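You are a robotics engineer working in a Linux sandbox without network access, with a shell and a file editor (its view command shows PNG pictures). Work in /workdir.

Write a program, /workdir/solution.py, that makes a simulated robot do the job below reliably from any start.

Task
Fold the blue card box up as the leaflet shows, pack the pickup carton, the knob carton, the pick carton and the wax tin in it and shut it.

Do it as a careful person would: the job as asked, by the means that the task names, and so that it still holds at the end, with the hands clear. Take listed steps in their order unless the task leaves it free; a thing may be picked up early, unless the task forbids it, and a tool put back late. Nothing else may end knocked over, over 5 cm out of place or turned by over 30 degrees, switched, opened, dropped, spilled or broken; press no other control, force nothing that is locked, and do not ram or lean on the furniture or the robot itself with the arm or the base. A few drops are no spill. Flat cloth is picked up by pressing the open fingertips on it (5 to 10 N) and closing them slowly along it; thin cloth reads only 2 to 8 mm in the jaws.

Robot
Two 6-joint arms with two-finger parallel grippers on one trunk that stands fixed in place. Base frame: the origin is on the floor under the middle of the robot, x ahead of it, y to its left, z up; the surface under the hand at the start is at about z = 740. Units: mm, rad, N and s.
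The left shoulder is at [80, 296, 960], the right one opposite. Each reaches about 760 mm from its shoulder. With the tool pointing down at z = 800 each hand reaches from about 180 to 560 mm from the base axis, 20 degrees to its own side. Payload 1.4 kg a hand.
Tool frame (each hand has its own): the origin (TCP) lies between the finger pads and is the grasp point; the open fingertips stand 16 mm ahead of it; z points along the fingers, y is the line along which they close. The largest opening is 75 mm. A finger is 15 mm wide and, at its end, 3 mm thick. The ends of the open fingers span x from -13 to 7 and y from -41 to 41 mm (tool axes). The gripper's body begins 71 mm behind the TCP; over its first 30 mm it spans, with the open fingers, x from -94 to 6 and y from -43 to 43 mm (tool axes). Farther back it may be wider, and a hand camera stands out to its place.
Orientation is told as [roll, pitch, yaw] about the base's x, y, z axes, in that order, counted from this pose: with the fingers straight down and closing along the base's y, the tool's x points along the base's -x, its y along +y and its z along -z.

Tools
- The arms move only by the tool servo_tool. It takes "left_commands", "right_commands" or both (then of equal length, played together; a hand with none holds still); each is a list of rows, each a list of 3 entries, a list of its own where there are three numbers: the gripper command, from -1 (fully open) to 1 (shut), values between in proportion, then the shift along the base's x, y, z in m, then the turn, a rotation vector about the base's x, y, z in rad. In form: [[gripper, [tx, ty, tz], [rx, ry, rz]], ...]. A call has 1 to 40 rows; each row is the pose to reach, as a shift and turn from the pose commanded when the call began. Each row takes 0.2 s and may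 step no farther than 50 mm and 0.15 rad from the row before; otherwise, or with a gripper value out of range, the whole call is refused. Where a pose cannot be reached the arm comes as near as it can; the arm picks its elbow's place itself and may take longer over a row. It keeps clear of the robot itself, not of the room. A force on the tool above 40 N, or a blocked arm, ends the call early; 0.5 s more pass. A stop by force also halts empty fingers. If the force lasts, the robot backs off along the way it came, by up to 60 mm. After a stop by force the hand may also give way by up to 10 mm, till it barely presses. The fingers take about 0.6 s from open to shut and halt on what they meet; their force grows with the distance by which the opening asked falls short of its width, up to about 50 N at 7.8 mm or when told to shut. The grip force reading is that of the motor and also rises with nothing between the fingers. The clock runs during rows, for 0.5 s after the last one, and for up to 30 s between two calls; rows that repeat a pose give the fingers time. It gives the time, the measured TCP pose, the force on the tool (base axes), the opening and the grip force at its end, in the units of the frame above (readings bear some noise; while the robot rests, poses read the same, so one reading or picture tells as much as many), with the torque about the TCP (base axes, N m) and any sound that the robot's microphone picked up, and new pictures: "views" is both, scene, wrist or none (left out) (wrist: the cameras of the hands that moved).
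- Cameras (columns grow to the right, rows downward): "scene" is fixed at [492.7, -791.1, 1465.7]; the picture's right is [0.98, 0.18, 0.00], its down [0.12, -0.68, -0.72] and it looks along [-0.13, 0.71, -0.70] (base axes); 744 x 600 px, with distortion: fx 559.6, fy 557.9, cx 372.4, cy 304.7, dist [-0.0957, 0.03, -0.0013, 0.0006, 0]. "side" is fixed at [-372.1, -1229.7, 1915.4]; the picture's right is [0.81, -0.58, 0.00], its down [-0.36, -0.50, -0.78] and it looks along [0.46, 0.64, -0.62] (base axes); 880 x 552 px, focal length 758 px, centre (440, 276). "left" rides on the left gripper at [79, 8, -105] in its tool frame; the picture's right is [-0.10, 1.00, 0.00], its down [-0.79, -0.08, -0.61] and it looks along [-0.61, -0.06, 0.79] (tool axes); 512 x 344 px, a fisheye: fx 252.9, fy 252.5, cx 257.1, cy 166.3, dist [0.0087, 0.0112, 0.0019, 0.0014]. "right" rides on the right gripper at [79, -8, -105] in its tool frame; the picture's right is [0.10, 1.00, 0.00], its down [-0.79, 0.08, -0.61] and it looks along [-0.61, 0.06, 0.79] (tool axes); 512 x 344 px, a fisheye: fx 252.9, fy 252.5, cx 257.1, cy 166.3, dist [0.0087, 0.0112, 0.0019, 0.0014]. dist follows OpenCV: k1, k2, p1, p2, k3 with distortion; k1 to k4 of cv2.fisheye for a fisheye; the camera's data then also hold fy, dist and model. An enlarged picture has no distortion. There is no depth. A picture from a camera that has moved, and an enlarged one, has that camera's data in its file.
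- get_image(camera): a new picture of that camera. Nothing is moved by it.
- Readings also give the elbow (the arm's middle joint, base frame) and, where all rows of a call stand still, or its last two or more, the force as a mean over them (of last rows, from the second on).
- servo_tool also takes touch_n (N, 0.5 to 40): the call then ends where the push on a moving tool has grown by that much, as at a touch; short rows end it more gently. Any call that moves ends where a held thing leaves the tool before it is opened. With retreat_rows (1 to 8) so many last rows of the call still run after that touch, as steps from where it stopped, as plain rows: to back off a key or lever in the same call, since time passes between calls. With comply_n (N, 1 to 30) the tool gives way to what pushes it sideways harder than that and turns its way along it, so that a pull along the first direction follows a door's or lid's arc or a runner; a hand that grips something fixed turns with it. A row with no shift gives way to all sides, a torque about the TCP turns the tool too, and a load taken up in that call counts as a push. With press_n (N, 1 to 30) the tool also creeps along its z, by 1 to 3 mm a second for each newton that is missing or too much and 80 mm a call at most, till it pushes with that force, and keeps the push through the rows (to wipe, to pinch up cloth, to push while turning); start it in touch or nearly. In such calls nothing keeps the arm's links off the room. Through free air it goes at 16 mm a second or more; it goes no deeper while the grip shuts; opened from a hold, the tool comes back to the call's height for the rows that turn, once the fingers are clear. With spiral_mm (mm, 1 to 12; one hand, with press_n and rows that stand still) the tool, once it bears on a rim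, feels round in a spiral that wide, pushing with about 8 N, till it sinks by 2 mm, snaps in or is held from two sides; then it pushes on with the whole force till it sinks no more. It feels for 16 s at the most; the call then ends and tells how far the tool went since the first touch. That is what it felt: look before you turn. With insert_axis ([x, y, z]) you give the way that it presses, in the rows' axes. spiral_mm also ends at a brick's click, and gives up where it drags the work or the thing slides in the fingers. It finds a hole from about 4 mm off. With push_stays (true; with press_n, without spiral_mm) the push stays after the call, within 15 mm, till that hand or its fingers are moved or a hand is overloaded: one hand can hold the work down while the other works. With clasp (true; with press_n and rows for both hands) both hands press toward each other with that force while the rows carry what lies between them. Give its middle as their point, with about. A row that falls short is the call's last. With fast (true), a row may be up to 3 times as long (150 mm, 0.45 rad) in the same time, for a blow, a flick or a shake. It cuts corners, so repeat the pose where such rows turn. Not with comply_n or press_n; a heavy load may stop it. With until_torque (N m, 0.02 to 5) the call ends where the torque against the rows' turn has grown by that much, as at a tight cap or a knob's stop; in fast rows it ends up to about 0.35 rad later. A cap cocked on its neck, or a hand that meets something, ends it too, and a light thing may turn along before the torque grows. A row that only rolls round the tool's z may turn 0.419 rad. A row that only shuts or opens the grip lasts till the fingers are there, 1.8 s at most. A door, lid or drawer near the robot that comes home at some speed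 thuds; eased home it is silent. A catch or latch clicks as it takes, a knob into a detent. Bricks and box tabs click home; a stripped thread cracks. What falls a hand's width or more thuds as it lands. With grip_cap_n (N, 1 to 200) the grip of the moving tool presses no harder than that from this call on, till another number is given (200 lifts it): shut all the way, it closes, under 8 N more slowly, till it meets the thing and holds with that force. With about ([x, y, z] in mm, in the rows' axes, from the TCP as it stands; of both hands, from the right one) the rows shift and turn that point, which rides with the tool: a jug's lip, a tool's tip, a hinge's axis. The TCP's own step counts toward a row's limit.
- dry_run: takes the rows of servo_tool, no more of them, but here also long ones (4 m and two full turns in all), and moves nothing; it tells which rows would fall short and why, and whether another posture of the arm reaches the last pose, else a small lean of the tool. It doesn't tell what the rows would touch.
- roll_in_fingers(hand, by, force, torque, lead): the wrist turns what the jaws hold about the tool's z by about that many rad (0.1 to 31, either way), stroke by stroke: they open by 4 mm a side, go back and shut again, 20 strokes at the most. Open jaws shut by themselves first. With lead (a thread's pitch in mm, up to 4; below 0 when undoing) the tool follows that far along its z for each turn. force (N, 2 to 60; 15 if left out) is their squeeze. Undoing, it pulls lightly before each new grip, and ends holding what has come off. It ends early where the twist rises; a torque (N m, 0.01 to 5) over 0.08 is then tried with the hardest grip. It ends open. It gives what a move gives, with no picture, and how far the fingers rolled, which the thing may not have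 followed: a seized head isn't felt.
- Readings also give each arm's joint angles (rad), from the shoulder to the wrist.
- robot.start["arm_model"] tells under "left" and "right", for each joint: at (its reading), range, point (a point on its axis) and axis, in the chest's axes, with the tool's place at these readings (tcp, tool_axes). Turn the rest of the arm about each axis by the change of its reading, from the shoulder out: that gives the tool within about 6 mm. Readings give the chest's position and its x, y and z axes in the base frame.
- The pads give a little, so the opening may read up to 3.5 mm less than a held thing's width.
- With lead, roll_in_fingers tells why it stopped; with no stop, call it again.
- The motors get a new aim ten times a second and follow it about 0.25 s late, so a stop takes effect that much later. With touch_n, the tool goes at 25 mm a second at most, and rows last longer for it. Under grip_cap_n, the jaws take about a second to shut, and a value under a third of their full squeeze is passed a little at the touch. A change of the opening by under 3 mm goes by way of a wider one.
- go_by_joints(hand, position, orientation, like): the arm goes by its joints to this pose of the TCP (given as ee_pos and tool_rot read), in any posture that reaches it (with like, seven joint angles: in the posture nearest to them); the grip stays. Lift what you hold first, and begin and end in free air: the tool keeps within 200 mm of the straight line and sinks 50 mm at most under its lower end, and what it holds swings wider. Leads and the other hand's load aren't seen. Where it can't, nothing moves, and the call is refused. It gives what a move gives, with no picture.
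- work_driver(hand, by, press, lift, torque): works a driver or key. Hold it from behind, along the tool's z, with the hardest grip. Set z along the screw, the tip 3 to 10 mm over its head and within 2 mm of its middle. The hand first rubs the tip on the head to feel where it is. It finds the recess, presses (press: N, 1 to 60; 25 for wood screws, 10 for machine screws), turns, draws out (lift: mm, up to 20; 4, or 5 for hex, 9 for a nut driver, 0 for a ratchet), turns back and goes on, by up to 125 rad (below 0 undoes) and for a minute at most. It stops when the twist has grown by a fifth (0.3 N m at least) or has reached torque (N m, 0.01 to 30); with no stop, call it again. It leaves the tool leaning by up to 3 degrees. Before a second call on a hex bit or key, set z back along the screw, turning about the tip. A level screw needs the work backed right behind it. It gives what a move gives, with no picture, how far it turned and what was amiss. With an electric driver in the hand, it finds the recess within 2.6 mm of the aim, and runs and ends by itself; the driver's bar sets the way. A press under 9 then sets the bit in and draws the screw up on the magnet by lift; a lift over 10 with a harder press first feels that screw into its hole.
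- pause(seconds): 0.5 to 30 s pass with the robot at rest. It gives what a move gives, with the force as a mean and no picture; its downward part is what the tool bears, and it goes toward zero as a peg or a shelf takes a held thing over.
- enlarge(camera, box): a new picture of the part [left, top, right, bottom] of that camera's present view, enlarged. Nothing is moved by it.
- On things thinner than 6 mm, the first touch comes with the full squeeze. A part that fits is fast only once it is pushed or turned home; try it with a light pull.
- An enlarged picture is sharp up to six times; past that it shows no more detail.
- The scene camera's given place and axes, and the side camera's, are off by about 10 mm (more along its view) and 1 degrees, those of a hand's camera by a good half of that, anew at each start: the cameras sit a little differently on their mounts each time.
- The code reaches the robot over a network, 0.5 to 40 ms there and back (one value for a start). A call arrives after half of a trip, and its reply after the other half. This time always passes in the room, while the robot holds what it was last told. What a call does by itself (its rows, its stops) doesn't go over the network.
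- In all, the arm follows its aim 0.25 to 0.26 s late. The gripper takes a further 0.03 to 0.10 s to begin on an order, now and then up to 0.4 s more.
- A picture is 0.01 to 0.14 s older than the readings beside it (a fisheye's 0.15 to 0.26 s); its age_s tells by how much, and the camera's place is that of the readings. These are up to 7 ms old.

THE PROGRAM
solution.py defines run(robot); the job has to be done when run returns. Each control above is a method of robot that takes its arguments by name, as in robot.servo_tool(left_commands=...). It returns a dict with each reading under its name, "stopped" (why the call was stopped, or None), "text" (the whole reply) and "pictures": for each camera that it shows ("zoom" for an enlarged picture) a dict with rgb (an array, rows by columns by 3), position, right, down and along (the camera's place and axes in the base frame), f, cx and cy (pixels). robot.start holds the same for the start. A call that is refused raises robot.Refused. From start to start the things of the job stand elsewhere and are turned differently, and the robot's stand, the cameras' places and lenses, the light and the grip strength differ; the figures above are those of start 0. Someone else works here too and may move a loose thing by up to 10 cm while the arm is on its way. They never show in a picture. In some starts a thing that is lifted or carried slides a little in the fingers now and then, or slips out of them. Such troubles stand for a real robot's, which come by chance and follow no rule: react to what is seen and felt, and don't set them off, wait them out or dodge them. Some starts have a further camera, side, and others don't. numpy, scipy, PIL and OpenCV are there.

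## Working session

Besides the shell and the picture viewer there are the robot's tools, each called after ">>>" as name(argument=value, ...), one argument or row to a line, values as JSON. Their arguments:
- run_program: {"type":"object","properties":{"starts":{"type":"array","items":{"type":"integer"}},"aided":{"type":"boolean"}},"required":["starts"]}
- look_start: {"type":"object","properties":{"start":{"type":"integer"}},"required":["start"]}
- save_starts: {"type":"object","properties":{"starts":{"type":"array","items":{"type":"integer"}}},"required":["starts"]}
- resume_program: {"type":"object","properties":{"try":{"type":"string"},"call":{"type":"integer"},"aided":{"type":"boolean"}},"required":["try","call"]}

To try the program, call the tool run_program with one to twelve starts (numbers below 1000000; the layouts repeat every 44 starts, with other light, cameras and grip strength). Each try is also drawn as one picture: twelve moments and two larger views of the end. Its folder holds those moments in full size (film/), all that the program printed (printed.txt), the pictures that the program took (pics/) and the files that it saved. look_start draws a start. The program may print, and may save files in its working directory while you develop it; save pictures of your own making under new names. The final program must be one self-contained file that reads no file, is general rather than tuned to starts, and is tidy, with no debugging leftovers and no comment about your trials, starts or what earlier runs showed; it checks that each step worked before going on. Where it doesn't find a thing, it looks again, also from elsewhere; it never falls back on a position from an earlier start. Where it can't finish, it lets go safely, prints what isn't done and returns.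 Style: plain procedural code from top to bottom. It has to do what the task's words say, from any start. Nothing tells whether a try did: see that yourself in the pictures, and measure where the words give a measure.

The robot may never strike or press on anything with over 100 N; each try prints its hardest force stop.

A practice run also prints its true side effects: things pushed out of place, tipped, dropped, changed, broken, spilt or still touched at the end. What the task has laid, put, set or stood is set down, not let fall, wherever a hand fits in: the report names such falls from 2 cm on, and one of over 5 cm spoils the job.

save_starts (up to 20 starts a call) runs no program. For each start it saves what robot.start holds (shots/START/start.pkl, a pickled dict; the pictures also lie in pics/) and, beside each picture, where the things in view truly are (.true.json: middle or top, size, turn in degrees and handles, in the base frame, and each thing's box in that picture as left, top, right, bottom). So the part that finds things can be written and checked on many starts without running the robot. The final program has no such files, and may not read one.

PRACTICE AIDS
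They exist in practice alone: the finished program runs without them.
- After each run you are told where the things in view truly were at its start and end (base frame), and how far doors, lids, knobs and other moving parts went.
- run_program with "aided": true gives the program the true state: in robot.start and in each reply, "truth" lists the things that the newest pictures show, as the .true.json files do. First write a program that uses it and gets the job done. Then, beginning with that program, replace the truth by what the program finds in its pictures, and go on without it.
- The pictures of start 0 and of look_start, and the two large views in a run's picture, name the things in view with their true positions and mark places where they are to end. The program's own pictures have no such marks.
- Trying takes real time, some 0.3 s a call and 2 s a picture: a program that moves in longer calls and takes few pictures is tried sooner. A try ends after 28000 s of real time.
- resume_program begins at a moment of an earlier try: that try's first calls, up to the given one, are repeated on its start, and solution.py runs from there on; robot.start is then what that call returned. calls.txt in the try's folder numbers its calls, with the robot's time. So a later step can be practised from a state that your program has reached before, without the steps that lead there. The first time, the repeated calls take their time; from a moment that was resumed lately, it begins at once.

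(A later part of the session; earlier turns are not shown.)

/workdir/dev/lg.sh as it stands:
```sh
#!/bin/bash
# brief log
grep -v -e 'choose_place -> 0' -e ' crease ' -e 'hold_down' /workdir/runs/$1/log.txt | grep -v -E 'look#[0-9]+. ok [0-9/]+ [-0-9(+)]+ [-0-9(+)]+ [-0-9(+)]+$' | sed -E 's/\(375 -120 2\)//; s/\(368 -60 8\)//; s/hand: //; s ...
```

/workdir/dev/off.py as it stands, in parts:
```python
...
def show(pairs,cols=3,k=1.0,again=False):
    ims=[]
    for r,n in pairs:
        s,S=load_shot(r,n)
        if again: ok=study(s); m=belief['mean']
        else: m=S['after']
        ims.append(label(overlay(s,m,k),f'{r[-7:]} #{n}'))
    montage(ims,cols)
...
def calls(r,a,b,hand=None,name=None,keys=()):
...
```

```bash
cd /workdir/dev; ./lg.sh 094_start10
```

```text
 373 718 == 5 the wings and the flap cpu 0
 373 718 fold wing+ 89 164 170 
 373 718 move_box 
 376 729 look#63r ok 73/96 384(+6) -61(+9) 8(+2) WT=90/94 IW=90/86
 385 739 look#64r ok 76/96 366(+5) -59(+10) 8(+1) IW=90/87
 385 739 make_room -> P(15 {right, flip: 1, along: 0, pitch: 3} None) 4s
 385 739 lift wing+ right {right, flip: 1, along: 0, pitch: 3}
 403 766 look#66r ok 33/37 367(+7) -62(+7) 8(+2) W+=11?/15
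 405 772 look#67r ok 155/174 367(+7) -60(+9) 8(+2) W+=13
 405 772 bend wing+ 164 
 405 772 make_room -> P(12 {right, flip: -1, along: 0, pitch: 0} (-30, -155)) 1s
 423 802 overbend 5 calls 6N true 166
 427 812 look#70r ok 82/86 368(+7) -64(+6) 7(+1) W+=96/96
 427 812 fold wing- 89 164 170 
 427 812 make_room -> P(14 {right, flip: -1, along: 0, pitch: 3} None) 3s
 428 822 lift wing- right {right, flip: -1, along: 0, pitch: 3}
 449 856 look#72r ok 34/39 367(+7) -63(+7) 7(+1) W-=21/18
 449 856 bend wing- 164 
 449 856 make_room -> P(12 {right, flip: -1, along: 0, pitch: -12} (0, -185)) 3s
 452 870 look#73l ok 32/36 367(+7) -63(+7) 7(+1) W-=21/18
 455 872 STOP stopped in row 7 (left hand): the arm was blocked (hand on something outside); the commanded pose is now the measured one
 457 876 !! Setback stopped in row 7 (left hand): the arm was blocked (hand on something outside); the commanded pose is now the measured one
 457 876 back_off
 462 882 bend wing- 164 
 464 885 look#74l ok 142/179 369(+9) -62(+10) 8(+2) W-=21/18
 464 885 make_room -> P(12 {right, flip: -1, along: 0, pitch: -12} (0, -185)) 4s
 466 891 look#75l ok 37/40 369(+9) -64(+8) 8(+2) W-=22/18
 468 892 STOP stopped in row 7 (left hand): the arm was blocked (hand on something outside); the commanded pose is now the measured one
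 470 896 !! Setback stopped in row 7 (left hand): the arm was blocked (hand on something outside); the commanded pose is now the measured one
 470 896 back_off
 475 902 bend wing- 164 
 477 906 make_room -> P(12 {right, flip: -1, along: 0, pitch: -12} (0, -185)) 3s
 479 913 look#77l ok 39/39 368(+7) -67(+8) 8(+1) W-=21/18
 483 920 look#78r ok 69/71 368(+7) -68(+8) 8(+1) W-=21/18
 494 932 overbend 6 calls 5N true 166
 498 941 look#79r ok 83/85 369(+6) -68(+8) 8(+1) W-=97/96
 498 941 fold flap 52 103 115 
 498 941 make_room -> P(19 {right, flip: -1, along: 0, pitch: 3} None) 1s
 499 947 lift flap right {right, flip: -1, along: 0, pitch: 3}
 517 977 look#81r ok 50/59 368(+6) -68(+7) 8(+1) FL=4/2
 517 977 make_room -> P(19 {right, flip: -1, along: 0, pitch: 3} None) 1s
 517 977 lift flap right {right, flip: -1, along: 0, pitch: -3}
 535 1005 look#83r ok 53/53 369(+4) -68(+5) 8(+1) FL=15/16 W+=96/85
 535 1005 bend flap 103 
 535 1005 make_room -> P(17 {right, flip: -1, along: 0, pitch: 0} (0, -155)) 1s
 537 1013 look#84l ok 84/94 369(+4) -67(+6) 8(+1) W+=96/85
 541 1021 look#85r ok 97/106 370(+5) -67(+7) 8(+1) W+=96/85
 547 1029 overbend 3 calls 3N true 94
 551 1039 look#86r ok 89/104 370(+4) -68(+5) 8(+1) FL=55/53 W+=95/85
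 551 1039 == 6 the back wall cpu 25
 551 1039 swing_back
 551 1039 make_room -> P(14 None None) 0s
 554 1049 look#87l ok 104/115 371(+5) -67(+6) 8(+1) W+=90
 566 1070 look#89r ok 121/136 372(+7) -69(+5) 8(+1) BW=15/15 LID=-0 FL=54/53
 566 1070 == 7 packing cpu 26
 566 1070 pack pickup carton
 566 1070 pick_up pickup carton {left, yaw: 0, pitch: -12}
 568 1075 look#90l BAD 2/29 372(+7) -69(+5) 8(+1) W+=88/85
 568 1075 item pickup carton 0.90 [530. 135. 2.] [522. 118. 753. 1.]
 574 1082 put_down pickup carton {left, yaw: 0, pitch: -12} . 3
 584 1096 item pickup carton 0.91 [376. -61. 98.] [369. -59. 756. -83.]
 584 1096 pack knob carton
 584 1096 pick_up knob carton {left, yaw: 180, pitch: -21}
 586 1098 item knob carton 0.98 [425. 174. 106.] [425. 165. 752. 104.]
 590 1104 put_down knob carton {left, yaw: 180, pitch: -21} . 3
 600 1116 item knob carton 0.91 [431. -50. 97.] [426. -58. 755. 97.]
 600 1116 pack pick carton
 600 1116 pick_up pick carton {left, yaw: 180, pitch: 0}
 602 1119 look#96l BAD 1/17 371(+4) -63(+10) 8(+2)
 602 1119 item pick carton 0.88 [286. 177. 105.] [286. 168. 749. 104.]
 608 1127 put_down pick carton {left, yaw: 180, pitch: 0} . 3
 616 1138 item pick carton 0.98 [321. -40. 7.] [ 314. -49. 752. -174.]
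 616 1138 pack wax tin
 616 1138 put_aside wax tin
 616 1138 pick_up wax tin {left, yaw: 330, pitch: 12}
 618 1142 item wax tin 0.88 [380. 552. -4.] [196. 181. 749. 152.]
 618 1142 !! Setback the wax tin has been moved
 618 1142 back_off
 623 1147 pack wax tin
 626 1152 pick_up wax tin {left, yaw: 60, pitch: 0}
 628 1158 item wax tin 0.00 None [196. 181. 749. 152.]
 628 1158 sight wax tin
 630 1164 look#102l BAD 1/30 372(+5) -64(+9) 7(+1)
 630 1164 item wax tin 0.00 None [196. 181. 749. 152.]
 632 1168 item wax tin 0.84 [191. 172. 26.] [196. 181. 749. 152.]
 632 1168 !! Setback the wax tin was not in sight
 632 1168 back_off
 636 1173 pack wax tin
 638 1176 put_aside wax tin
 638 1176 pick_up wax tin {left, yaw: 330, pitch: 24}
 640 1181 item wax tin 0.88 [195. 186. 54.] [196. 181. 749. 152.]
 646 1188 put_down wax tin {left, yaw: 330, pitch: 24} . 0
 656 1201 item wax tin 0.92 [289. 172. 21.] [289. 163. 749. 82.]
 657 1204 pick_up wax tin {left, yaw: 330, pitch: 0}
 659 1208 item wax tin 0.94 [289. 171. 21.] [289. 163. 749. 82.]
 663 1214 put_down wax tin {left, yaw: 330, pitch: 0} . 3
 673 1231 look#110l BAD 37/94 371(+5) -64(+10) 8(+1) BE-=98/84
 673 1231 item wax tin 0.93 [ 319. -104. 17.] [ 315. -109. 752. -83.]
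 673 1231 == 8 shutting cpu 32
 673 1231 make_room -> P(13 None None) 0s
 673 1231 lower_lid
 676 1243 look#111l ok 84/105 372(+6) -65(+9) 8(+1) BE-=98/84
 680 1249 look#112r ok 135/166 372(+6) -66(+8) 8(+1) BE-=98/84
 688 1266 tuck_flap
 690 1268 look#113l BAD 6/34 372(+6) -66(+8) 8(+1) LID=66?/66 BE-=98/90
 711 1303 look#114r BAD 19/93 372(+6) -66(+8) 8(+1) BW=90?/87 LID=90?/66 FL=88/39
 713 1307 look#115r BAD 10/77 372(+6) -66(+8) 8(+1) BW=90?/86 LID=90?/66 FL=88/39 BE-=98/90
 715 1311 look#116r BAD 7/92 372(+6) -66(+8) 8(+1) BW=90?/85 LID=90?/67 FL=88?/39 BE+=87?/89 W+=87?/88 BE-=98?/90 W-=96?/96
 717 1316 look#117r BAD 8/73 372(+6) -66(+8) 8(+1) BW=90?/85 LID=90?/67 FL=88?/39 BE+=87? W+=87?/88 BE-=98?/90 W-=96?/96
 719 1320 look#118r ok 53/124 367(+1) -39(+35) 9(+2) BW=90? LID=101?/67 FL=88?/39 BE+=87?/89 W+=87?/88 BE-=98? W-=96?/96
 721 1326 look#119r ok 22/40 369(+2) -39(+35) 9(+2) BW=48?/85 LID=102?/67 FL=88?/39 BE+=87?/89 W+=87?/88 BE-=98?/90 W-=96?/96
 723 1334 look#120r ok 67/80 366(-1) -42(+32) 9(+2) BW=55 LID=94/67 FL=35/39 BE+=87?/89 W+=87?/88 BE-=98?/90 W-=96?/96
 725 1339 look#121l BAD 7/68 366(+7) -42(+39) 9(-4) LID=94/56 FL=65?/39 BE+=87? W+=87?/88 BE-=98?/89 W-=96?/96
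 727 1344 look#122l BAD 6/60 366(+8) -42(+39) 9(-5) LID=94/50 FL=65?/48 BE+=87? W+=87?/88 BE-=98?/90 W-=96?/96
 729 1349 look#123l BAD 1/74 366(+8) -42(+39) 9(-5) BW=55?/51 LID=94?/50 FL=65?/48 BE+=87? W+=87?/88 BE-=98?/90 W-=96?/96
 731 1355 look#124r BAD 3/78 366(-43) -42(-37) 9(+3) BW=55?/47 LID=94?/70 FL=65?/53 BE+=87?/100 W+=87?/88 BE-=98?/98 W-=96?/96
 733 1362 look#125l BAD 1/76 366(-43) -42(-38) 9(+3) BW=55?/48 LID=94?/71 FL=65?/51 BE+=87? W+=87?/92 BE-=98?/113 W-=96?/96
 735 1366 look#126r ok 106/142 411(+2) 4(+9) 8(+2) BW=52/51 LID=122/50 FL=14/48 BE+=88 W+=87?/96 BE-=98?/98 W-=80/96
 735 1366 move_box 
 738 1383 look#127r BAD 3/78 411(+38) 4(-62) 8(+12) BW=52/65 LID=122/59 FL=14/48 BE+=88/108 W+=87?/96 BE-=98?/109 W-=80/96
 738 1383 !! Setback the box is not as expected
 738 1383 back_off
 744 1391 look#128r BAD 0/96 411(+41) 4(-63) 8(+13) BW=52/57 LID=122/55 FL=14/48 W+=87?/96 BE-=98?/98 W-=80/96
 746 1395 look#129r BAD 7/146 411(+41) 4(-63) 8(+13) BW=52/57 LID=122/55 FL=14/47 W+=87?/96 BE-=98?/98 W-=80/96
 748 1399 look#130r BAD 0/149 411(+28) 4(-59) 8(+8) BW=52?/51 LID=122?/50 FL=14?/47 BE+=88? W+=87?/96 BE-=98?/98 W-=80?/96
 750 1404 look#131r ok 28/32 385(+2) 71(+8) 1(+1) BW=52?/51 LID=50/50 FL=14?/47 BE+=88?/87 W+=87?/96 BE-=98?/98 W-=80?/96
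 752 1410 look#132l ok 97/138 384(+1) 71(+8) 1(+1) BW=52? FL=51/47 BE+=88 W+=96/96 BE-=98?/98 W-=99/96
 754 1414 look#133l ok 131/179 384(+1) 71(+8) 2(+2) BW=51/51 BE-=99/98
 754 1414 choose_place -> 1 3s
 754 1414 move_box 
 757 1427 look#134r BAD 1/25 384(+1) 71(+8) 2(+2)
 757 1427 !! Setback the box is not as expected
 757 1427 back_off
 763 1436 choose_place -> 1 3s
 763 1436 move_box 
 765 1441 look#136r BAD 0/24 385(+2) 72(+9) 2(+2)
 765 1441 !! Setback the box is not as expected
 765 1441 back_off
 771 1451 look#137l BAD 36/86 385(+2) 72(+9) 2(+2)
 773 1455 look#138l BAD 25/99 385(+2) 72(+9) 2(+2)
 776 1466 look#139r ok 59/74 385(+2) 73(+10) 2(+2) BW=51?/51 LID=51/50 FL=46/47 BE+=88? W+=96?/96 BE-=99?/98 W-=98?/96
 778 1471 look#140r ok 107/115 385(+2) 73(+10) 2(+2) BW=51 BE+=88? W+=96? BE-=99?/98 W-=99/96
 778 1471 choose_place -> 1 3s
 778 1471 move_box 
 780 1481 look#141r BAD 3/25 385(+2) 73(+10) 2(+2) BE+=88? W+=96? BE-=99?/98 W-=99/96
 780 1481 !! Setback the box is not as expected
 780 1481 back_off
 786 1489 look#142r ok 153/173 383(+0) 72(+9) 2(+2) BE+=87 W+=96? BE-=99?/98
 786 1489 choose_place -> 1 3s
 786 1489 move_box 
 788 1495 look#143r ok 0/10 383(+0) 72(+9) 2(+2) W+=96? BE-=99?/98
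 798 1509 look#144r BAD 0/20 368(-2) -60(-8) 8(+1) BW=52/47 W+=96? BE-=99?/98
 800 1513 look#145r BAD 13/64 368(-2) -60(-8) 8(+1) BW=52/47 W+=96?/95 BE-=99?/98
 802 1516 look#146r ok 114/155 373(+3) -45(+7) 9(+2) BW=48/47 W+=97 BE-=98/98
 802 1516 make_room -> P(11 None None) 8s
 802 1516 lower_lid
 817 1549 tuck_flap
 819 1551 look#149l BAD 0/34 374(+5) -45(-62) 8(+12) BW=90/76 LID=66?/56 W+=97/103 BE-=98/126 W-=97/104
 841 1588 look#150r BAD 1/115 374(+1) -45(-55) 8(+15) BW=90?/54 LID=90?/50 FL=88/79
 843 1591 look#151r BAD 4/125 374(+1) -45(-55) 8(+15) BW=90?/55 LID=90?/53 FL=88/79
 845 1595 look#152r ok 20/84 390(+17) 56(+46) -7(+0) BW=90?/52 LID=90?/52 FL=88?/79 BE+=87? W+=97?/96 BE-=98?/98 W-=97?/96
 847 1600 look#153l ok 40/90 381(+8) 20(+10) -6(+1) BW=90?/52 LID=79/52 FL=88?/79 BE+=87/88 W+=97?/96 BE-=98?/98 W-=97?/96
 849 1605 look#154l ok 73/104 362(+4) 27(+5) 2(+2) BW=101/47 LID=79/48 FL=88?/110 W+=97?/96 BE-=98?/98 W-=97?/96
```

```bash
cd /workdir/dev; cat > /tmp/a.py <<'E'
exec(open('/workdir/dev/off.py').read())
r='094_start10'
calls(r,674,711,None,None,['back','lid','flap','x','y','turn'])
show([(r,n) for n in (110,111,112,113,114,115)],3,1.0)
E
python3 /tmp/a.py | cut -c1-200
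```

```text
674 l 40 goal [-4.  10.  72.5] g0 load [0. 0. 0.] err [-13.2   3.4   5.3] rot [  6.3 -15.4 -23.7] gap 0.0 ff 42.6 F [ 5.5 -7.2 -0.9] BW=14 FL=53 x=366 y=-74 turn=7 
675 l 9 goal [-4.  10.  72.5] g0 load [0. 0. 0.] err [ 1.1 -0.   2.2] rot [-0.1 -0.4 -0.2] gap 0.0 ff 42.1 F [ 1.  -0.9  2.9] BW=14 FL=53 x=366 y=-74 turn=7 
676 l 1 goal [-4.  10.  72.5] g0 load [0. 0. 0.] err [ 1. -0.  2.] rot [-0.1 -0.3  0. ] gap 0.0 ff 42.4 F [ 0.7 -0.5  2.7] BW=14 FL=53 x=366 y=-74 turn=7 
677 l 2 goal [-4.  10.  34.5] g0 load [0. 0. 0.] err [-1.4  1.4 -0.4] rot [ 0.3  0.1 -0.1] gap 0.0 ff 42.3 F [-1.4  1.6  3.3] BW=14 LID=-1 x=366 y=-74 turn=7 
678 l 7 goal [-4.  10.  25.5] g0 load [  0.    0.  -10.4] err [-2.   2.2 -0.2] rot [ 0.1  0.4 -0.1] gap 0.0 ff 42.6 F [-3.4  2.8 11.4] BW=14 LID=-1 x=366 y=-74 turn=7 
679 r 7 goal [ -35.  -331.3  101.3] g0 load [0. 0. 0.] err [ 0.6 -0.4  0.6] rot [-0.2 -0.2 -0.2] gap 0.0 ff 37.4 F [-6.9  6.6  0.3] BW=14 FL=53 x=366 y=-74 turn=7 
680 r 1 goal [ -35.  -331.3  101.3] g0 load [0. 0. 0.] err [ 0.7 -0.5  0.5] rot [-0.2 -0.2 -0.1] gap 0.0 ff 37.7 F [-3.6  4.   0. ] BW=14 FL=53 x=366 y=-74 turn=7 
681 r 5 goal [ -35.  -289.1   22.9] g0 load [0. 0. 0.] err [-0.9  1.6 -2.2] rot [-0.1  0.2  0.2] gap 0.0 ff 37.0 F [ 5.  -4.4 -2.7] LID=-1 FL=53 x=366 y=-74 turn=7 
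682 r 1 goal [ -35.  -289.1   22.9] g0 load [0. 0. 0.] err [-1.5  0.9 -0.9] rot [-0.1  0.2  0. ] gap 0.0 ff 37.3 F [-0.9  0.5 -2.3] LID=-1 FL=53 x=366 y=-74 turn=7 
683 r 34 goal [-35.    1.8 156.9] g0 load [-0.   1.2 -1. ] err [ 0.5 -0.4 -1.2] rot [-0.3  0.1  0.4] gap 0.0 ff 37.9 F [ 0.6 -1.4  3. ] BW=90 LID=39 FL=53 x=366 y=-74 turn=7 
684 l 4 goal [-4.7 11.6 27.5] g0 load [0. 0. 0.] err [-0.1  0.5  1.7] rot [-0.8  0.5  0.1] gap 0.0 ff 42.7 F [-3.3  1.8  2.1] BW=90 LID=39 FL=53 x=366 y=-74 turn=7 
685 l 9 goal [ -4.7 211.6  95.5] g0 load [0. 0. 0.] err [ 0.   0.3 -2.1] rot [0.3 0.1 0.2] gap 0.0 ff 42.7 F [ 4.3 -1.7 -0.4] BW=90 LID=39 FL=53 x=366 y=-74 turn=7 
686 r 10 goal [-35.   39.2 109.1] g0 load [-0.   0.7 -1.5] err [ 0.2  0.3 -1.7] rot [-0.5 -0.2  0.3] gap 0.0 ff 38.0 F [ 1.6 -0.5  3.3] LID=66 FL=53 x=366 y=-74 turn=7 
687 r 1 goal [-35.   39.2 109.1] g0 load [-0.   0.7 -1.5] err [ 0.2  0.  -2.6] rot [-0.2 -0.1 -0. ] gap 0.0 ff 37.3 F [1.6 0.6 2.5] LID=66 FL=53 x=366 y=-74 turn=7 
688 r 1 goal [-35.   39.2 109.1] g0 load [-0.   0.7 -1.5] err [ 0.2  0.  -2.5] rot [-0.2 -0.1 -0. ] gap 0.0 ff 37.2 F [1.6 0.1 1.8] LID=66 FL=53 x=366 y=-74 turn=7 
689 l 3 goal [ 45.  152.8 121.4] g75 load [0. 0. 0.] err [-1.1 -0.1 -0.9] rot [ 0.1 -0.1  0.1] gap 75.0 ff 0.0 F [-7.1  2.1  0.5] LID=66 FL=53 x=366 y=-74 turn=7 
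690 l 1 goal [ 45.  152.8 121.4] g75 load [0. 0. 0.] err [-0.7 -0.3 -0.9] rot [0.2 0.  0. ] gap 75.0 ff 0.0 F [-4.5  2.4  0. ] BW=90 LID=66 FL=53 x=366 y=-74 turn=7 
691 l 5 goal [45.  60.8 86. ] g75 load [0. 0. 0.] err [-1.6  0.6 -0.6] rot [-0.   0.  -0.1] gap 75.0 ff 0.0 F [-5.7  6.2  1.7] LID=66 FL=53 x=366 y=-74 turn=7 
692 l 1 goal [45.  60.8 86. ] g75 load [0. 0. 0.] err [-0.4  0.  -0.7] rot [-0.2 -0.  -0.2] gap 75.0 ff 0.0 F [-3.8  3.7  1.5] LID=66 FL=53 x=366 y=-74 turn=7 
693 l 1 goal [45.  62.8 81.4] g75 load [ 0.   0.5 -1.1] err [ 1.1  1.9 -3.9] rot [0.9 0.1 0.3] gap 75.0 ff 0.0 F [0.  0.  3.5] LID=67 FL=53 x=366 y=-74 turn=7 
694 r 7 goal [-35.  -22.  116.9] g0 load [0. 0. 0.] err [-1.4  0.6 -0.2] rot [ 0.6  0.5 -0.2] gap 0.0 ff 37.7 F [ 3.4  1.2 -1.5] BW=90 LID=67 FL=53 x=366 y=-74 turn=7 
695 r 10 goal [ 10.  -89.8   6.5] g0 load [0. 0. 0.] err [-0.5  0.9 -0. ] rot [-0.1  0.2  0.1] gap 0.0 ff 37.4 F [ 0.1 -0.6  2.4] BW=90 LID=67 FL=53 x=366 y=-74 turn=7 
696 r 7 goal [ 10.  -88.5  -2.5] g0 load [  0.   0. -12.] err [-0.5 -2.4  1.1] rot [-0.7  0.1  0.1] gap 0.0 ff 37.2 F [-1.1 -1.7 14.1] BW=90 LID=67 FL=53 x=366 y=-74 turn=7 
697 r 1 goal [ 10.  -88.5  -2.5] g0 load [ -0.   2. -12.] err [-0.6 -1.2  1.4] rot [-0.5  0.2  0.1] gap 0.0 ff 37.6 F [ 1.4 -3.5 14.2] BW=90 LID=67 FL=53 x=366 y=-74 turn=7 
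698 l 12 goal [ 45.   62.1 106.5] g54 load [ 0.   0.5 -1.1] err [-1.   5.4 -1.3] rot [1.2 0.5 0. ] gap 54.5 ff 0.2 F [-8.4  9.1 -1.6] BW=90 LID=68 FL=52 x=366 y=-74 turn=7 
699 l 1 goal [ 45.   62.1 106.5] g54 load [ 0.   0.5 -1.1] err [-0.5  0.9 -0.9] rot [ 0.4  0.  -0.1] gap 54.5 ff 0.0 F [-0.4  1.3  1.2] BW=90 LID=67 FL=52 x=366 y=-74 turn=7 
700 l 7 goal [45.  55.6 95.4] g44 load [-0.  -1.7 -2.2] err [-0.8  5.4 -8.4] rot [1.6 0.2 0.1] gap 43.5 ff 0.4 F [ 6.4 -3.1  0.1] BW=90 LID=73 FL=69 x=366 y=-74 turn=7 
701 l 3 goal [45.  51.8 91.2] g38 load [-0.  -3.3 -1.8] err [-1.   5.3 -7.2] rot [1.4 0.4 0.1] gap 38.1 ff 1.3 F [ 6.  -1.2  0.9] BW=90 LID=73 FL=89 x=366 y=-74 turn=7 
702 l 3 goal [45.  55.  77.1] g38 load [ 0.  -3.2 -2.3] err [-1.2  2.8  6.8] rot [-1.   2.2  0.3] gap 37.9 ff 0.0 F [5.2 4.5 8.1] BW=90 LID=73 FL=90 x=366 y=-74 turn=7 
703 l 3 goal [45.  56.6 67.5] g38 load [-0.  -3.1 -2.9] err [-0.9  2.4 15.8] rot [-1.8  2.1  0. ] gap 37.8 ff 0.1 F [ 0.5  7.3 11.9] BW=90 LID=73 FL=90 x=366 y=-74 turn=7 
704 l 8 goal [45.  72.2 77.1] g58 load [-0.   0.4 -2. ] err [-1.3  1.8 -4.6] rot [ 0.5 -0.1 -0.2] gap 58.5 ff 0.3 F [-7.4  6.5  1.4] BW=90 LID=80 FL=53 x=367 y=-74 turn=7 
705 l 8 goal [45.  75.3 48.3] g58 load [ 0.  -0.1 -8. ] err [-0.1  2.2  4.7] rot [0.2 0.1 0.1] gap 58.4 ff 0.0 F [ 1.8 -2.  12.4] BW=90 LID=88 FL=19 x=367 y=-74 turn=7 
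706 l 6 goal [45.  75.3 62.6] g58 load [0. 0. 0.] err [-0.2  0.1 -0.9] rot [-0.   0.3 -0. ] gap 58.4 ff 0.1 F [ 4.6 -3.1 -2. ] BW=90 LID=85 FL=37 x=367 y=-74 turn=7 
707 l 2 goal [ 45.   75.3 120.6] g58 load [0. 0. 0.] err [ 0.7  0.9 -1.8] rot [-0.1  0.2  0.1] gap 58.4 ff 0.1 F [-0.8  0.5 -3.7] BW=90 LID=62 FL=39 x=367 y=-74 turn=7 
708 r 6 goal [ 10.  -88.5   7.5] g0 load [0. 0. 0.] err [-3.  -1.7 -3.4] rot [-0.6  0.7  0.1] gap 0.0 ff 37.3 F [ 5.2  1.4 -4. ] BW=88 LID=64 FL=39 x=366 y=-74 turn=7 
710 r 8 goal [-19.1 -36.4 169. ] g0 load [0. 0. 0.] err [-1.3 -0.1 -0.8] rot [0.1 0.2 0.2] gap 0.0 ff 38.0 F [ 0.6 -0.8 -0.2] BW=87 LID=66 FL=39 x=366 y=-74 turn=7 
711 r 1 goal [-19.1 -36.4 169. ] g0 load [0. 0. 0.] err [-1.3  0.1 -0.7] rot [0.1 0.2 0.2] gap 0.0 ff 37.6 F [2.9 0.3 0.1] BW=87 LID=66 FL=39 x=366 y=-74 turn=7 
```

View /tmp/m.png

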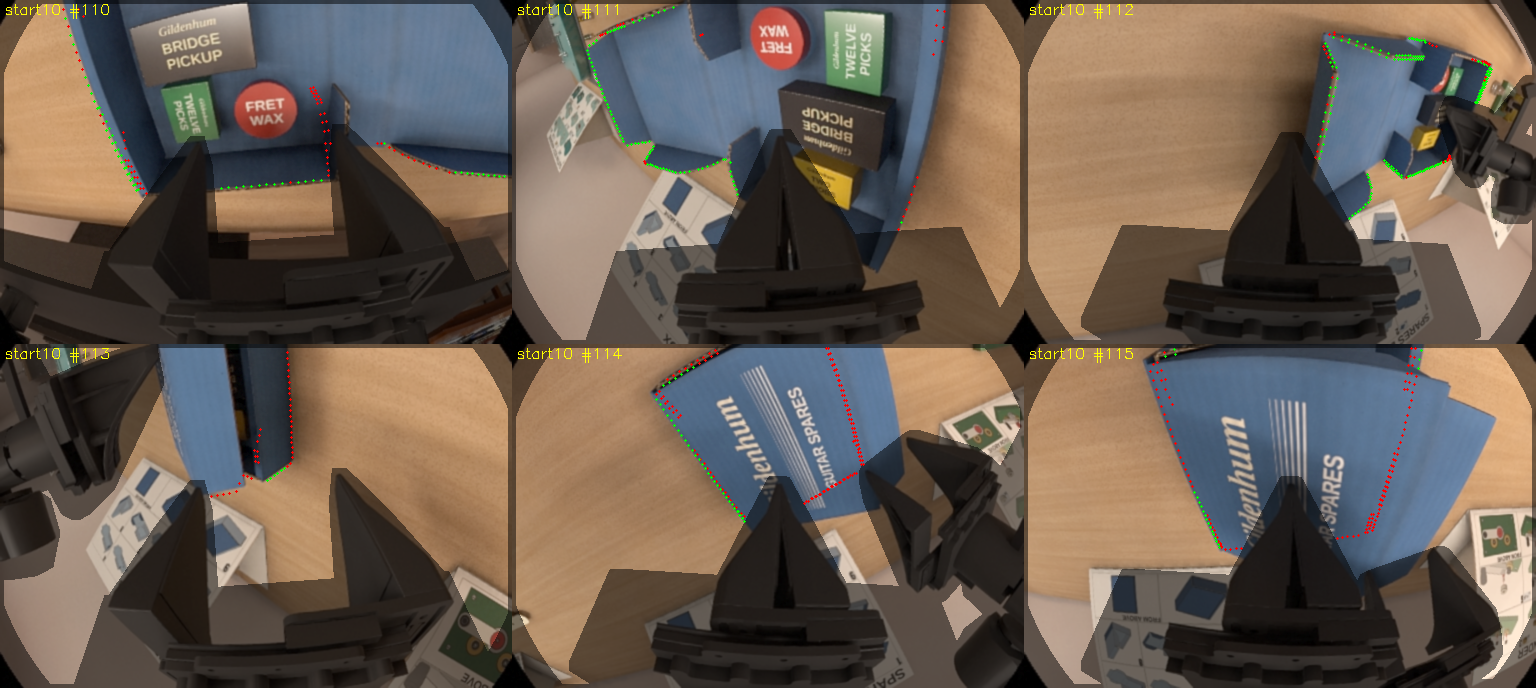

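```bash
cd /workdir/dev; for f in e17.py e18.py e28.py e30.py; do echo "#### $f"; cat $f | cut -c1-190; done | head -230; ls /workdir/runs | tr '\n' ' '
```

```text
#### e17.py
def run(robot):
    init(robot); h='left'; st=sense(False)
    if MOCK():
        ST.update(x=380,y=-105,th=-8); st=sense(); go(h,*travel(h,front_way(st)[0][-1]))
    W_,down=front_way(st,u=0)
    def pr(i): print(i,tipv(h,-1)[1:],S['r'][h+'_finger_gap'],S['r'][h+'_finger_force'],round(S['r'][h+'_wrist_force'][2]),*[f'{n}{ang(n)}' for n in ('FW','WT','IW')],angles()[:22] if 'box' 
    go(h,down(7,38,0),step=6); settle(h,1.5,2); pr('down')
    for g in (28,18,11): go(h,down(7,g,2),step=3); pr(g)
    grip(h,0,5); pr('squeeze')
    go(h,down(4,0,22),step=3); pr('load')
    grip(h,7,3); pr('7'); wait(1); pr('7')
    grip(h,10.5,3); pr('ease'); wait(1); pr('ease')
    go(h,down(3,10.5,0),step=3)
    grip(h,24,3); pr('open'); grip(h,40,2); pr('open'); p,R=A[h]['goal']; go(h,(p+[0,0,70],R)); grip(h,0,4); pr('up')
    R=ori(0); go(h,at((0,76.5,62),R,0,x=-3)); settle(h); go(h,at((0,76.5,52),R,0,x=-3),step=4); pr('touch')
    for N in (15,28): go(h,at((0,76.5,54),R,0,x=-3,F=(0,0,-N)),step=4); pr('press')
    unpress(h); pr('up'); zoom(W(0,70,40),110); park(h)
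#### e18.py
def run(robot):
    init(robot); h='left'; st=sense(False)
    if MOCK(): ST.update(x=383,y=-100,th=-9); park('right')
    ST.update({'FW':90,'WT':88,'IW':92,'FE+':90,'FE-':90,'S+':90,'S-':90,'BE+':-13,'BE-':-38}); st=sense()
    carry('left','FW',st,dict(x=385,y=0,th=0),t=0); st=sense(say=True)
    for n in ('BE+','BE-'): two_ear(n,st,130); st=sense()
    for s in (1,-1):
        n='W'+SG[s]
        t=float((pt('LID',st,0,-222)-hinge(n,st)[0])@hinge(n,st)[1][:,0])
        lift('right',n,st,t,top=38); st=sense()
        two_push(n,st,spots=LIDSPOTS,ts=(t-20,t,t+20),over=135); st=sense()
    lift('right','FL',st,0,top=40); st=sense()
    two_push('FL',st,spots=LIDSPOTS,over=168); st=sense(say=True)
#### e28.py
import time
def run(robot):
    init(robot); h='right'; l='left'; st=sense(False); t0=time.time()
    if MOCK(): ST.update(x=385,y=2,th=1); park('right'); park('left'); press('left',(0,10),ori(0,0,28),12)
    ST.update({'FW':90,'WT':88,'IW':92,'FE+':90,'FE-':90,'S+':90,'S-':90,'BE+':100,'BE-':92,'W+':93,'FL':102,'W-':91,'BW':6.5,'LID':0}); st=dict(ST); usebox(st)
    def pr(i,h='right'): sense(); print(i,tipv(h,0)[1:],np.round(S['r'][h+'_wrist_force'][1:]),*[f'{n}{ang(n)}' for n in ('BW','LID','FL')],f"{ST['x']:.0f} {ST['y']:.0f}",angles()[:26] if 'b
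    way=lambda a,b,n:[{**st,'BW':b_,'LID':l} for b_,l in np.linspace(a,b,n)[1:]]
    A[l]['wr']=lean_on(l,(0,0,-12))[3]; go(l,lean_on(l,(0,0,-15)))
    R=ori(0); un=lambda y,F,c=0,up=0: at((0,-287.5-30*np.cos(rad(y))+(5+c)*np.sin(rad(y)),3+30*np.sin(rad(y))+3*np.cos(rad(y))+up),R,0,x=-3,F=(0,-F*np.sin(rad(y)),-F*np.cos(rad(y))))
    go(h,*travel(h,un(102,0,18,70),z=830),un(102,0,18,15)); go(h,*[un(y,(104-y)/12) for y in np.linspace(100,22,9)],step=8); settle(h,2,2); pr('unbend'); go(h,un(40,0),un(60,0,10),un(70,0,15
    st['FL']=ang('FL') or 58
    if MOCK(): st['FL']=58
    up=[{**st,'BW':b,'LID':b/12,'FL':st['FL']+8-b/4} for b in np.linspace(3,58,11)]; u=-45; flip=1; s0=up[0]
    go(h,*travel(h,flap_grip(s0,flip,30,r=75,u=u),z=830),flap_grip(s0,flip,30,u=u)); settle(h,1.5,2); grip(h,0,5)
    go(h,*[flap_grip(s,flip,0,u=u,F=frame('LID',s)[0][:,2]*1.2) for s in up[1:]],step=12); pr('up')
    back=[{**st,'BW':b,'LID':1} for b in (48,40,32,24)]
    go(h,*[flap_grip(s,flip,0,u=u) for s in back],step=12); grip(h,30,3); go(h,flap_grip(back[-1],flip,30,r=75,u=u)); grip(h,0,3)
    go(h,*travel(h,(np.array([300,-400,1000.]),R0,0),z=960)); unpress(l); pr('free'); zoom(pt('BW',st,0,-110),60); print(angles())
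    for n,a in (('knob carton',(244,146,-35)),('pickup carton',(388,181,-76)),('wax tin',(518,220,0)),('pick carton',(293,256,123))): pack(l,n,*a)
    shut(st,pr)
def shut(st,pr):
    h='right'; l='left'; fl=st['FL']; st.update(x=ST['x'],y=ST['y'],th=ST['th'],BW=21,LID=1)
    way=lambda a,b,n:[{**st,'BW':b_,'LID':l} for b_,l in np.linspace(a,b,n)[1:]]
    R=ori(20,0,35); go(l,*travel(l,at((2,0,36),R,0,x=-3),z=830)); settle(l,1.5,2); go(l,at((2,0,25),R,0,x=-3),step=4); go(l,at((2,0,27),R,0,x=-3,F=(0,0,-12)),step=4)
    K=np.array([(21,1),(70,10),(89,20),(90,45),(90,66)]); u=-50; flip=1
    a=lid_tip(st,flip,0,14,u=u); go(h,*travel(h,(a[0]+[0,-20,90],a[1],0),z=940),a); settle(h,2,1)
    for i in range(4):
        go(h,*[lid_tip(s,flip,1.3 if i<2 else 1.6,u=u) for s in way(K[i],K[i+1],6)],step=12)
        if i==1:
            pr(K[i+1]); p,R=A[l]['goal']; go(l,(p+[0,0,2],R),step=8); go(l,(p+[0,70,60],R),(p+[0,220,90],R))
    settle(h,1.5,2); pr('down'); st.update(x=ST['x'],y=ST['y'],th=ST['th'],BW=90,LID=66)
    k=0.005; need=lambda s:(lambda N:(N,(0.11-N*(0.028+0.153*np.cos(rad(s['FL']))))/(0.153*np.sin(rad(s['FL'])))))(k*(s['FL']-fl)/0.028)
    tip=lambda s,**kw:flap_tip(s,*need(s),u=30,**kw)
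    go(l,flap_tip(st,0,clear=40,u=30),flap_tip(st,0,clear=6,u=30)); settle(l,1.5,2); s={**st,'FL':fl+9,'LID':68}; go(l,tip(s),step=5); pr('take',l)
    go(h,lid_tip(st,flip,0,3,u=u),lid_tip(st,flip,0,45,u=u),step=12); R=ori(0); b=lambda z,N=0,F=0:at((0,-96.5,z),R,0,x=-3,F=(0,F,-N))
    go(h,b(130),b(70),b(8)); settle(h,1.5,1); go(h,b(-3),b(-1,12),step=4); go(h,b(-1,12,2)); pr('back',l)
    for fl_,lid in ((85,68),(100,68),(108,69),(106,73),(100,78)):
        n={**st,'FL':fl_,'LID':lid}; go(l,*[tip(x) for x in path(s,n,3)],step=5); s=n; pr((fl_,lid),l)
    go(l,flap_tip({**s,'FL':96},0,clear=3,u=30),step=5); p,R=A[l]['goal']; go(l,(p+[0,25,45],R)); pr('let',l)
    R=ori(0,0,15); top=lambda z,N=0:at((20,55,z),R,0,x=-3,F=(0,0,-N)); go(l,top(125)); go(l,top(100),top(52,3),top(50,10),step=8); pr('press',l)
    go(l,top(52),top(70),step=5); go(l,top(130)); unpress(h); park(l); park(h); wait(5); pr('end'); zoom(W(0,40,50),110); print(angles())
#### e30.py
import time
def run(robot):
    init(robot); h='right'; l='left'; st=sense(False); t0=time.time()
    if MOCK(): ST.update(x=385,y=2,th=1); park('right'); park('left'); go(h,*travel(h,(np.array([300,-400,1000.]),R0,0),z=960))
    ST.update({'FW':90,'WT':88,'IW':92,'FE+':90,'FE-':90,'S+':90,'S-':90,'BE+':100,'BE-':92,'W+':93,'FL':102,'W-':91,'BW':6.5,'LID':0}); st=dict(ST); usebox(st)
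    def pr(i,h='right'): sense(); print(i,tipv(h,0)[1:],np.round(S['r'][h+'_wrist_force'][1:]),*[f'{n}{ang(n)}' for n in ('BW','LID','FL')],f"{ST['x']:.0f} {ST['y']:.0f}",angles()[:26] if 'b
    way=lambda a,b,n:[{**st,'BW':b_,'LID':l} for b_,l in np.linspace(a,b,n)[1:]]
    st['FL']=58
    for n,a in (('knob carton',(244,146,-35)),('pickup carton',(388,181,-76)),('wax tin',(518,220,0)),('pick carton',(293,256,123))): pack(l,n,*a)
    shut(st,pr)
def shut(st,pr):
    h='right'; l='left'; fl=st['FL']; st.update(x=ST['x'],y=ST['y'],th=ST['th'],BW=17,LID=0)
    way=lambda a,b,n:[{**st,'BW':b_,'LID':l} for b_,l in np.linspace(a,b,n)[1:]]
    R=ori(0,0,40); go(l,*travel(l,at((-4,10,36),R,0,x=-3),z=830)); settle(l,1.5,2); go(l,at((-4,10,25),R,0,x=-3),step=4); go(l,at((-4,10,27),R,0,x=-3,F=(0,0,-11)),step=4)
    K=np.array([(17,0),(75,12),(90,40),(90,52),(90,66)]); u=-35; flip=1
    a=lid_tip(st,flip,0,35,u=u); go(h,*travel(h,(a[0]+[0,-20,90],a[1],0),z=940),a,lid_tip(st,flip,0,10,u=u)); settle(h,2,1)
    for i in range(4):
        go(h,*[lid_tip(s,flip,1.3 if i<1 else 1.6,u=u) for s in way(K[i],K[i+1],6)],step=12)
        if i==1:
            pr(K[i+1]); p,R=A[l]['goal']; go(l,(p+[0,0,2],R),step=8); go(l,(p+[0,75,52],R),(p+[0,200,70],R)); pr('off')
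    settle(h,1.5,2); pr('down'); st.update(x=ST['x'],y=ST['y'],th=ST['th'],BW=90,LID=66)
    def pr2(i):
        sense(); print(i,tipv(l,-1)[1:],tipv(l,1)[1:],np.round(S['r'][l+'_wrist_force'][1:]),*[f'{n}{ang(n)}' for n in ('BW','LID','FL')],f"{ST['x']:.0f} {ST['y']:.0f}")
    s={**st,'FL':fl+2}; k=dict(lean=42,gap=75)
    a=straddle(s,up=5,**k); go(l,(a[0]+[0,90,35],a[1],75),(a[0]+[0,15,30],a[1],75),a); settle(l,1.5,2); go(l,straddle(s,P=1.2,**k),step=5); pr2('take')
    a=lid_tip(st,flip,0,3,u=u); go(h,a,(a[0]+[0,-60,5],a[1]),step=12); R=ori(0,0,-9); b=lambda z,N=0,F=0:at((10,-88.5-0.16*max(z,0),z),R,0,x=-3,F=(0,F,-N))
    R2=ori(0,0,-25); go(h,at((0,-120,130),R2,0,x=-3),b(70),b(8)); settle(h,1.5,1); go(h,b(-3),b(-1,12),step=4); go(h,b(-1,12,2)); pr2('back')
    w=straddle(s,P=1.2,clear=7); lean=np.degrees(np.arcsin(-w[1][:,2]@B['R'][:,1]))
    go(l,*[straddle(s,P=1.2,gap=75,lean=x) for x in np.linspace(42,lean,6)[1:]],w,step=12); settle(l,1.5,1); pr2('over')
    tip=lambda s:straddle(s,P=np.interp(s['LID'],(67,74,84),(1.2,2.2,4)),N=0.0024*(s['FL']-fl)/0.031)
    for fl_,lid in ((85,67),(103,68),(103,74),(102,78)):
        n={**st,'FL':fl_,'LID':lid}; go(l,*[tip(x) for x in path(s,n,3)],step=6); s=n; pr2((fl_,lid))
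    g=A[l]['gap']; go(l,straddle(s,P=2,lean=35,gap=g),straddle(s,P=2,lean=20,gap=g+4),straddle(s,P=2,lean=8,gap=58),step=6); pr2('let')
    go(l,*[straddle({**s,'LID':x},P=p,lean=8,gap=58) for x,p in ((86,3),(90,4),(91,8))],step=5); pr2('press')
    s['LID']=90; go(l,straddle(s,lean=8,gap=58),straddle(s,lean=8,gap=58,up=12),step=4); pr2('free'); go(l,straddle(s,lean=8,gap=58,up=70)); unpress(h); park(l); park(h); pr2('clear'); wait(
002_start0 003_start0 004_start0 005_start0 006_start0 007_start0 008_start0 009_start0 010_start0 011_start0 012_start0 013_start0 014_start0 015_start0 016_start0 017_start0 018_start0 019_start0 020_start0 021_start0 022_start0 023_start0 024_start0 025_start0 026_start0 027_start0 028_start0 029_start0 030_start0 031_start0 032_start0 033_start0 034_start0 035_start0 036_start0 037_start0 038_start0 039_start0 040_start0 041_start0 042_start0 043_start0 044_start0 045_start0 046_start0 047_start0 048_start0 049_start0 050_start0 051_start0 052_start0 053_start0 054_start0 055_start0 056_start0 057_start0 058_start0 059_start0 060_start0 061_start0 062_start0 063_start0 064_start0 065_start0 066_start0 067_start0 068_start0 069_start0 070_start0 071_start0 072_start0 073_start0 074_start0 075_start0 076_start0 077_start0 078_start0 079_start0 080_start0 081_start0 082_start0 083_start0 084_start0 085_start1 085_start10 085_start12 085_start13 085_start18 085_start3 085_start5 085_start7 086_start10 086_start12 086_start3 086_start5 087_start0 087_start10 087_start5 087_start7 088_start0 089_start0 090_start0 091_start0 091_start10 091_start5 091_start7 092_start0 092_start10 092_start3 092_start7 093_start10 094_start10 
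```

```bash
cd /workdir/runs; for d in 0[2-7]*; do if [ -f $d/printed.txt ] && grep -q "FL" $d/printed.txt; then echo "$d: $(grep -c '' $d/printed.txt) $(grep 'LID' $d/printed.txt | tail -1 | cut -c1-200)"; fi; done | tail -42
```

```text
053_start0: 23 
055_start0: 39 
058_start0: 20 
060_start0: 25 
061_start0: 32 
063_start0: 23 
064_start0: 23 
065_start0: 2 
066_start0: 10 
067_start0: 6 
068_start0: 7 
069_start0: 17 
070_start0: 13 
071_start0: 13 
072_start0: 8 back [-210.2  144.4] [0. 1.] BW0.0 LIDNone FL95.3 W+None W-None BE+None BE-74.0 
073_start0: 12 free [-235.7  131.2] [-2. -2.] BWNone LIDNone FL102.1 W+None W-None BE+100.7 BE-91.6 
074_start0: 9 free [-395.6  189. ] [ 1. -1.] 0.0 BW4.6 LIDNone FL82.7 W+None W-None | box[ 0.  0. 54.] 0 t
075_start0: 6 free [-334.7  172.9] [ 1. -1.] 0.0 BW18.1 LIDNone FL102.0 W+None W-None 
076_start0: 13 packed [-400.6  243. ] [1. 0.] BWNone LID2.1 FL102.6 
077_start0: 17 off [  9.6 144.4] [-0. -1.] BW36.6 LIDNone FLNone 
078_start0: 16 | WT92.6 FL102.0 IW86.6 FW89.5 W-90.6 LID51.2 S-89.6 FE+89.6 W+93.3 143.92931461334229
079_start0: 22 end [-335.1  173.2] [0. 0.] BWNone LID-0.5 FL62.3 390 2 
```

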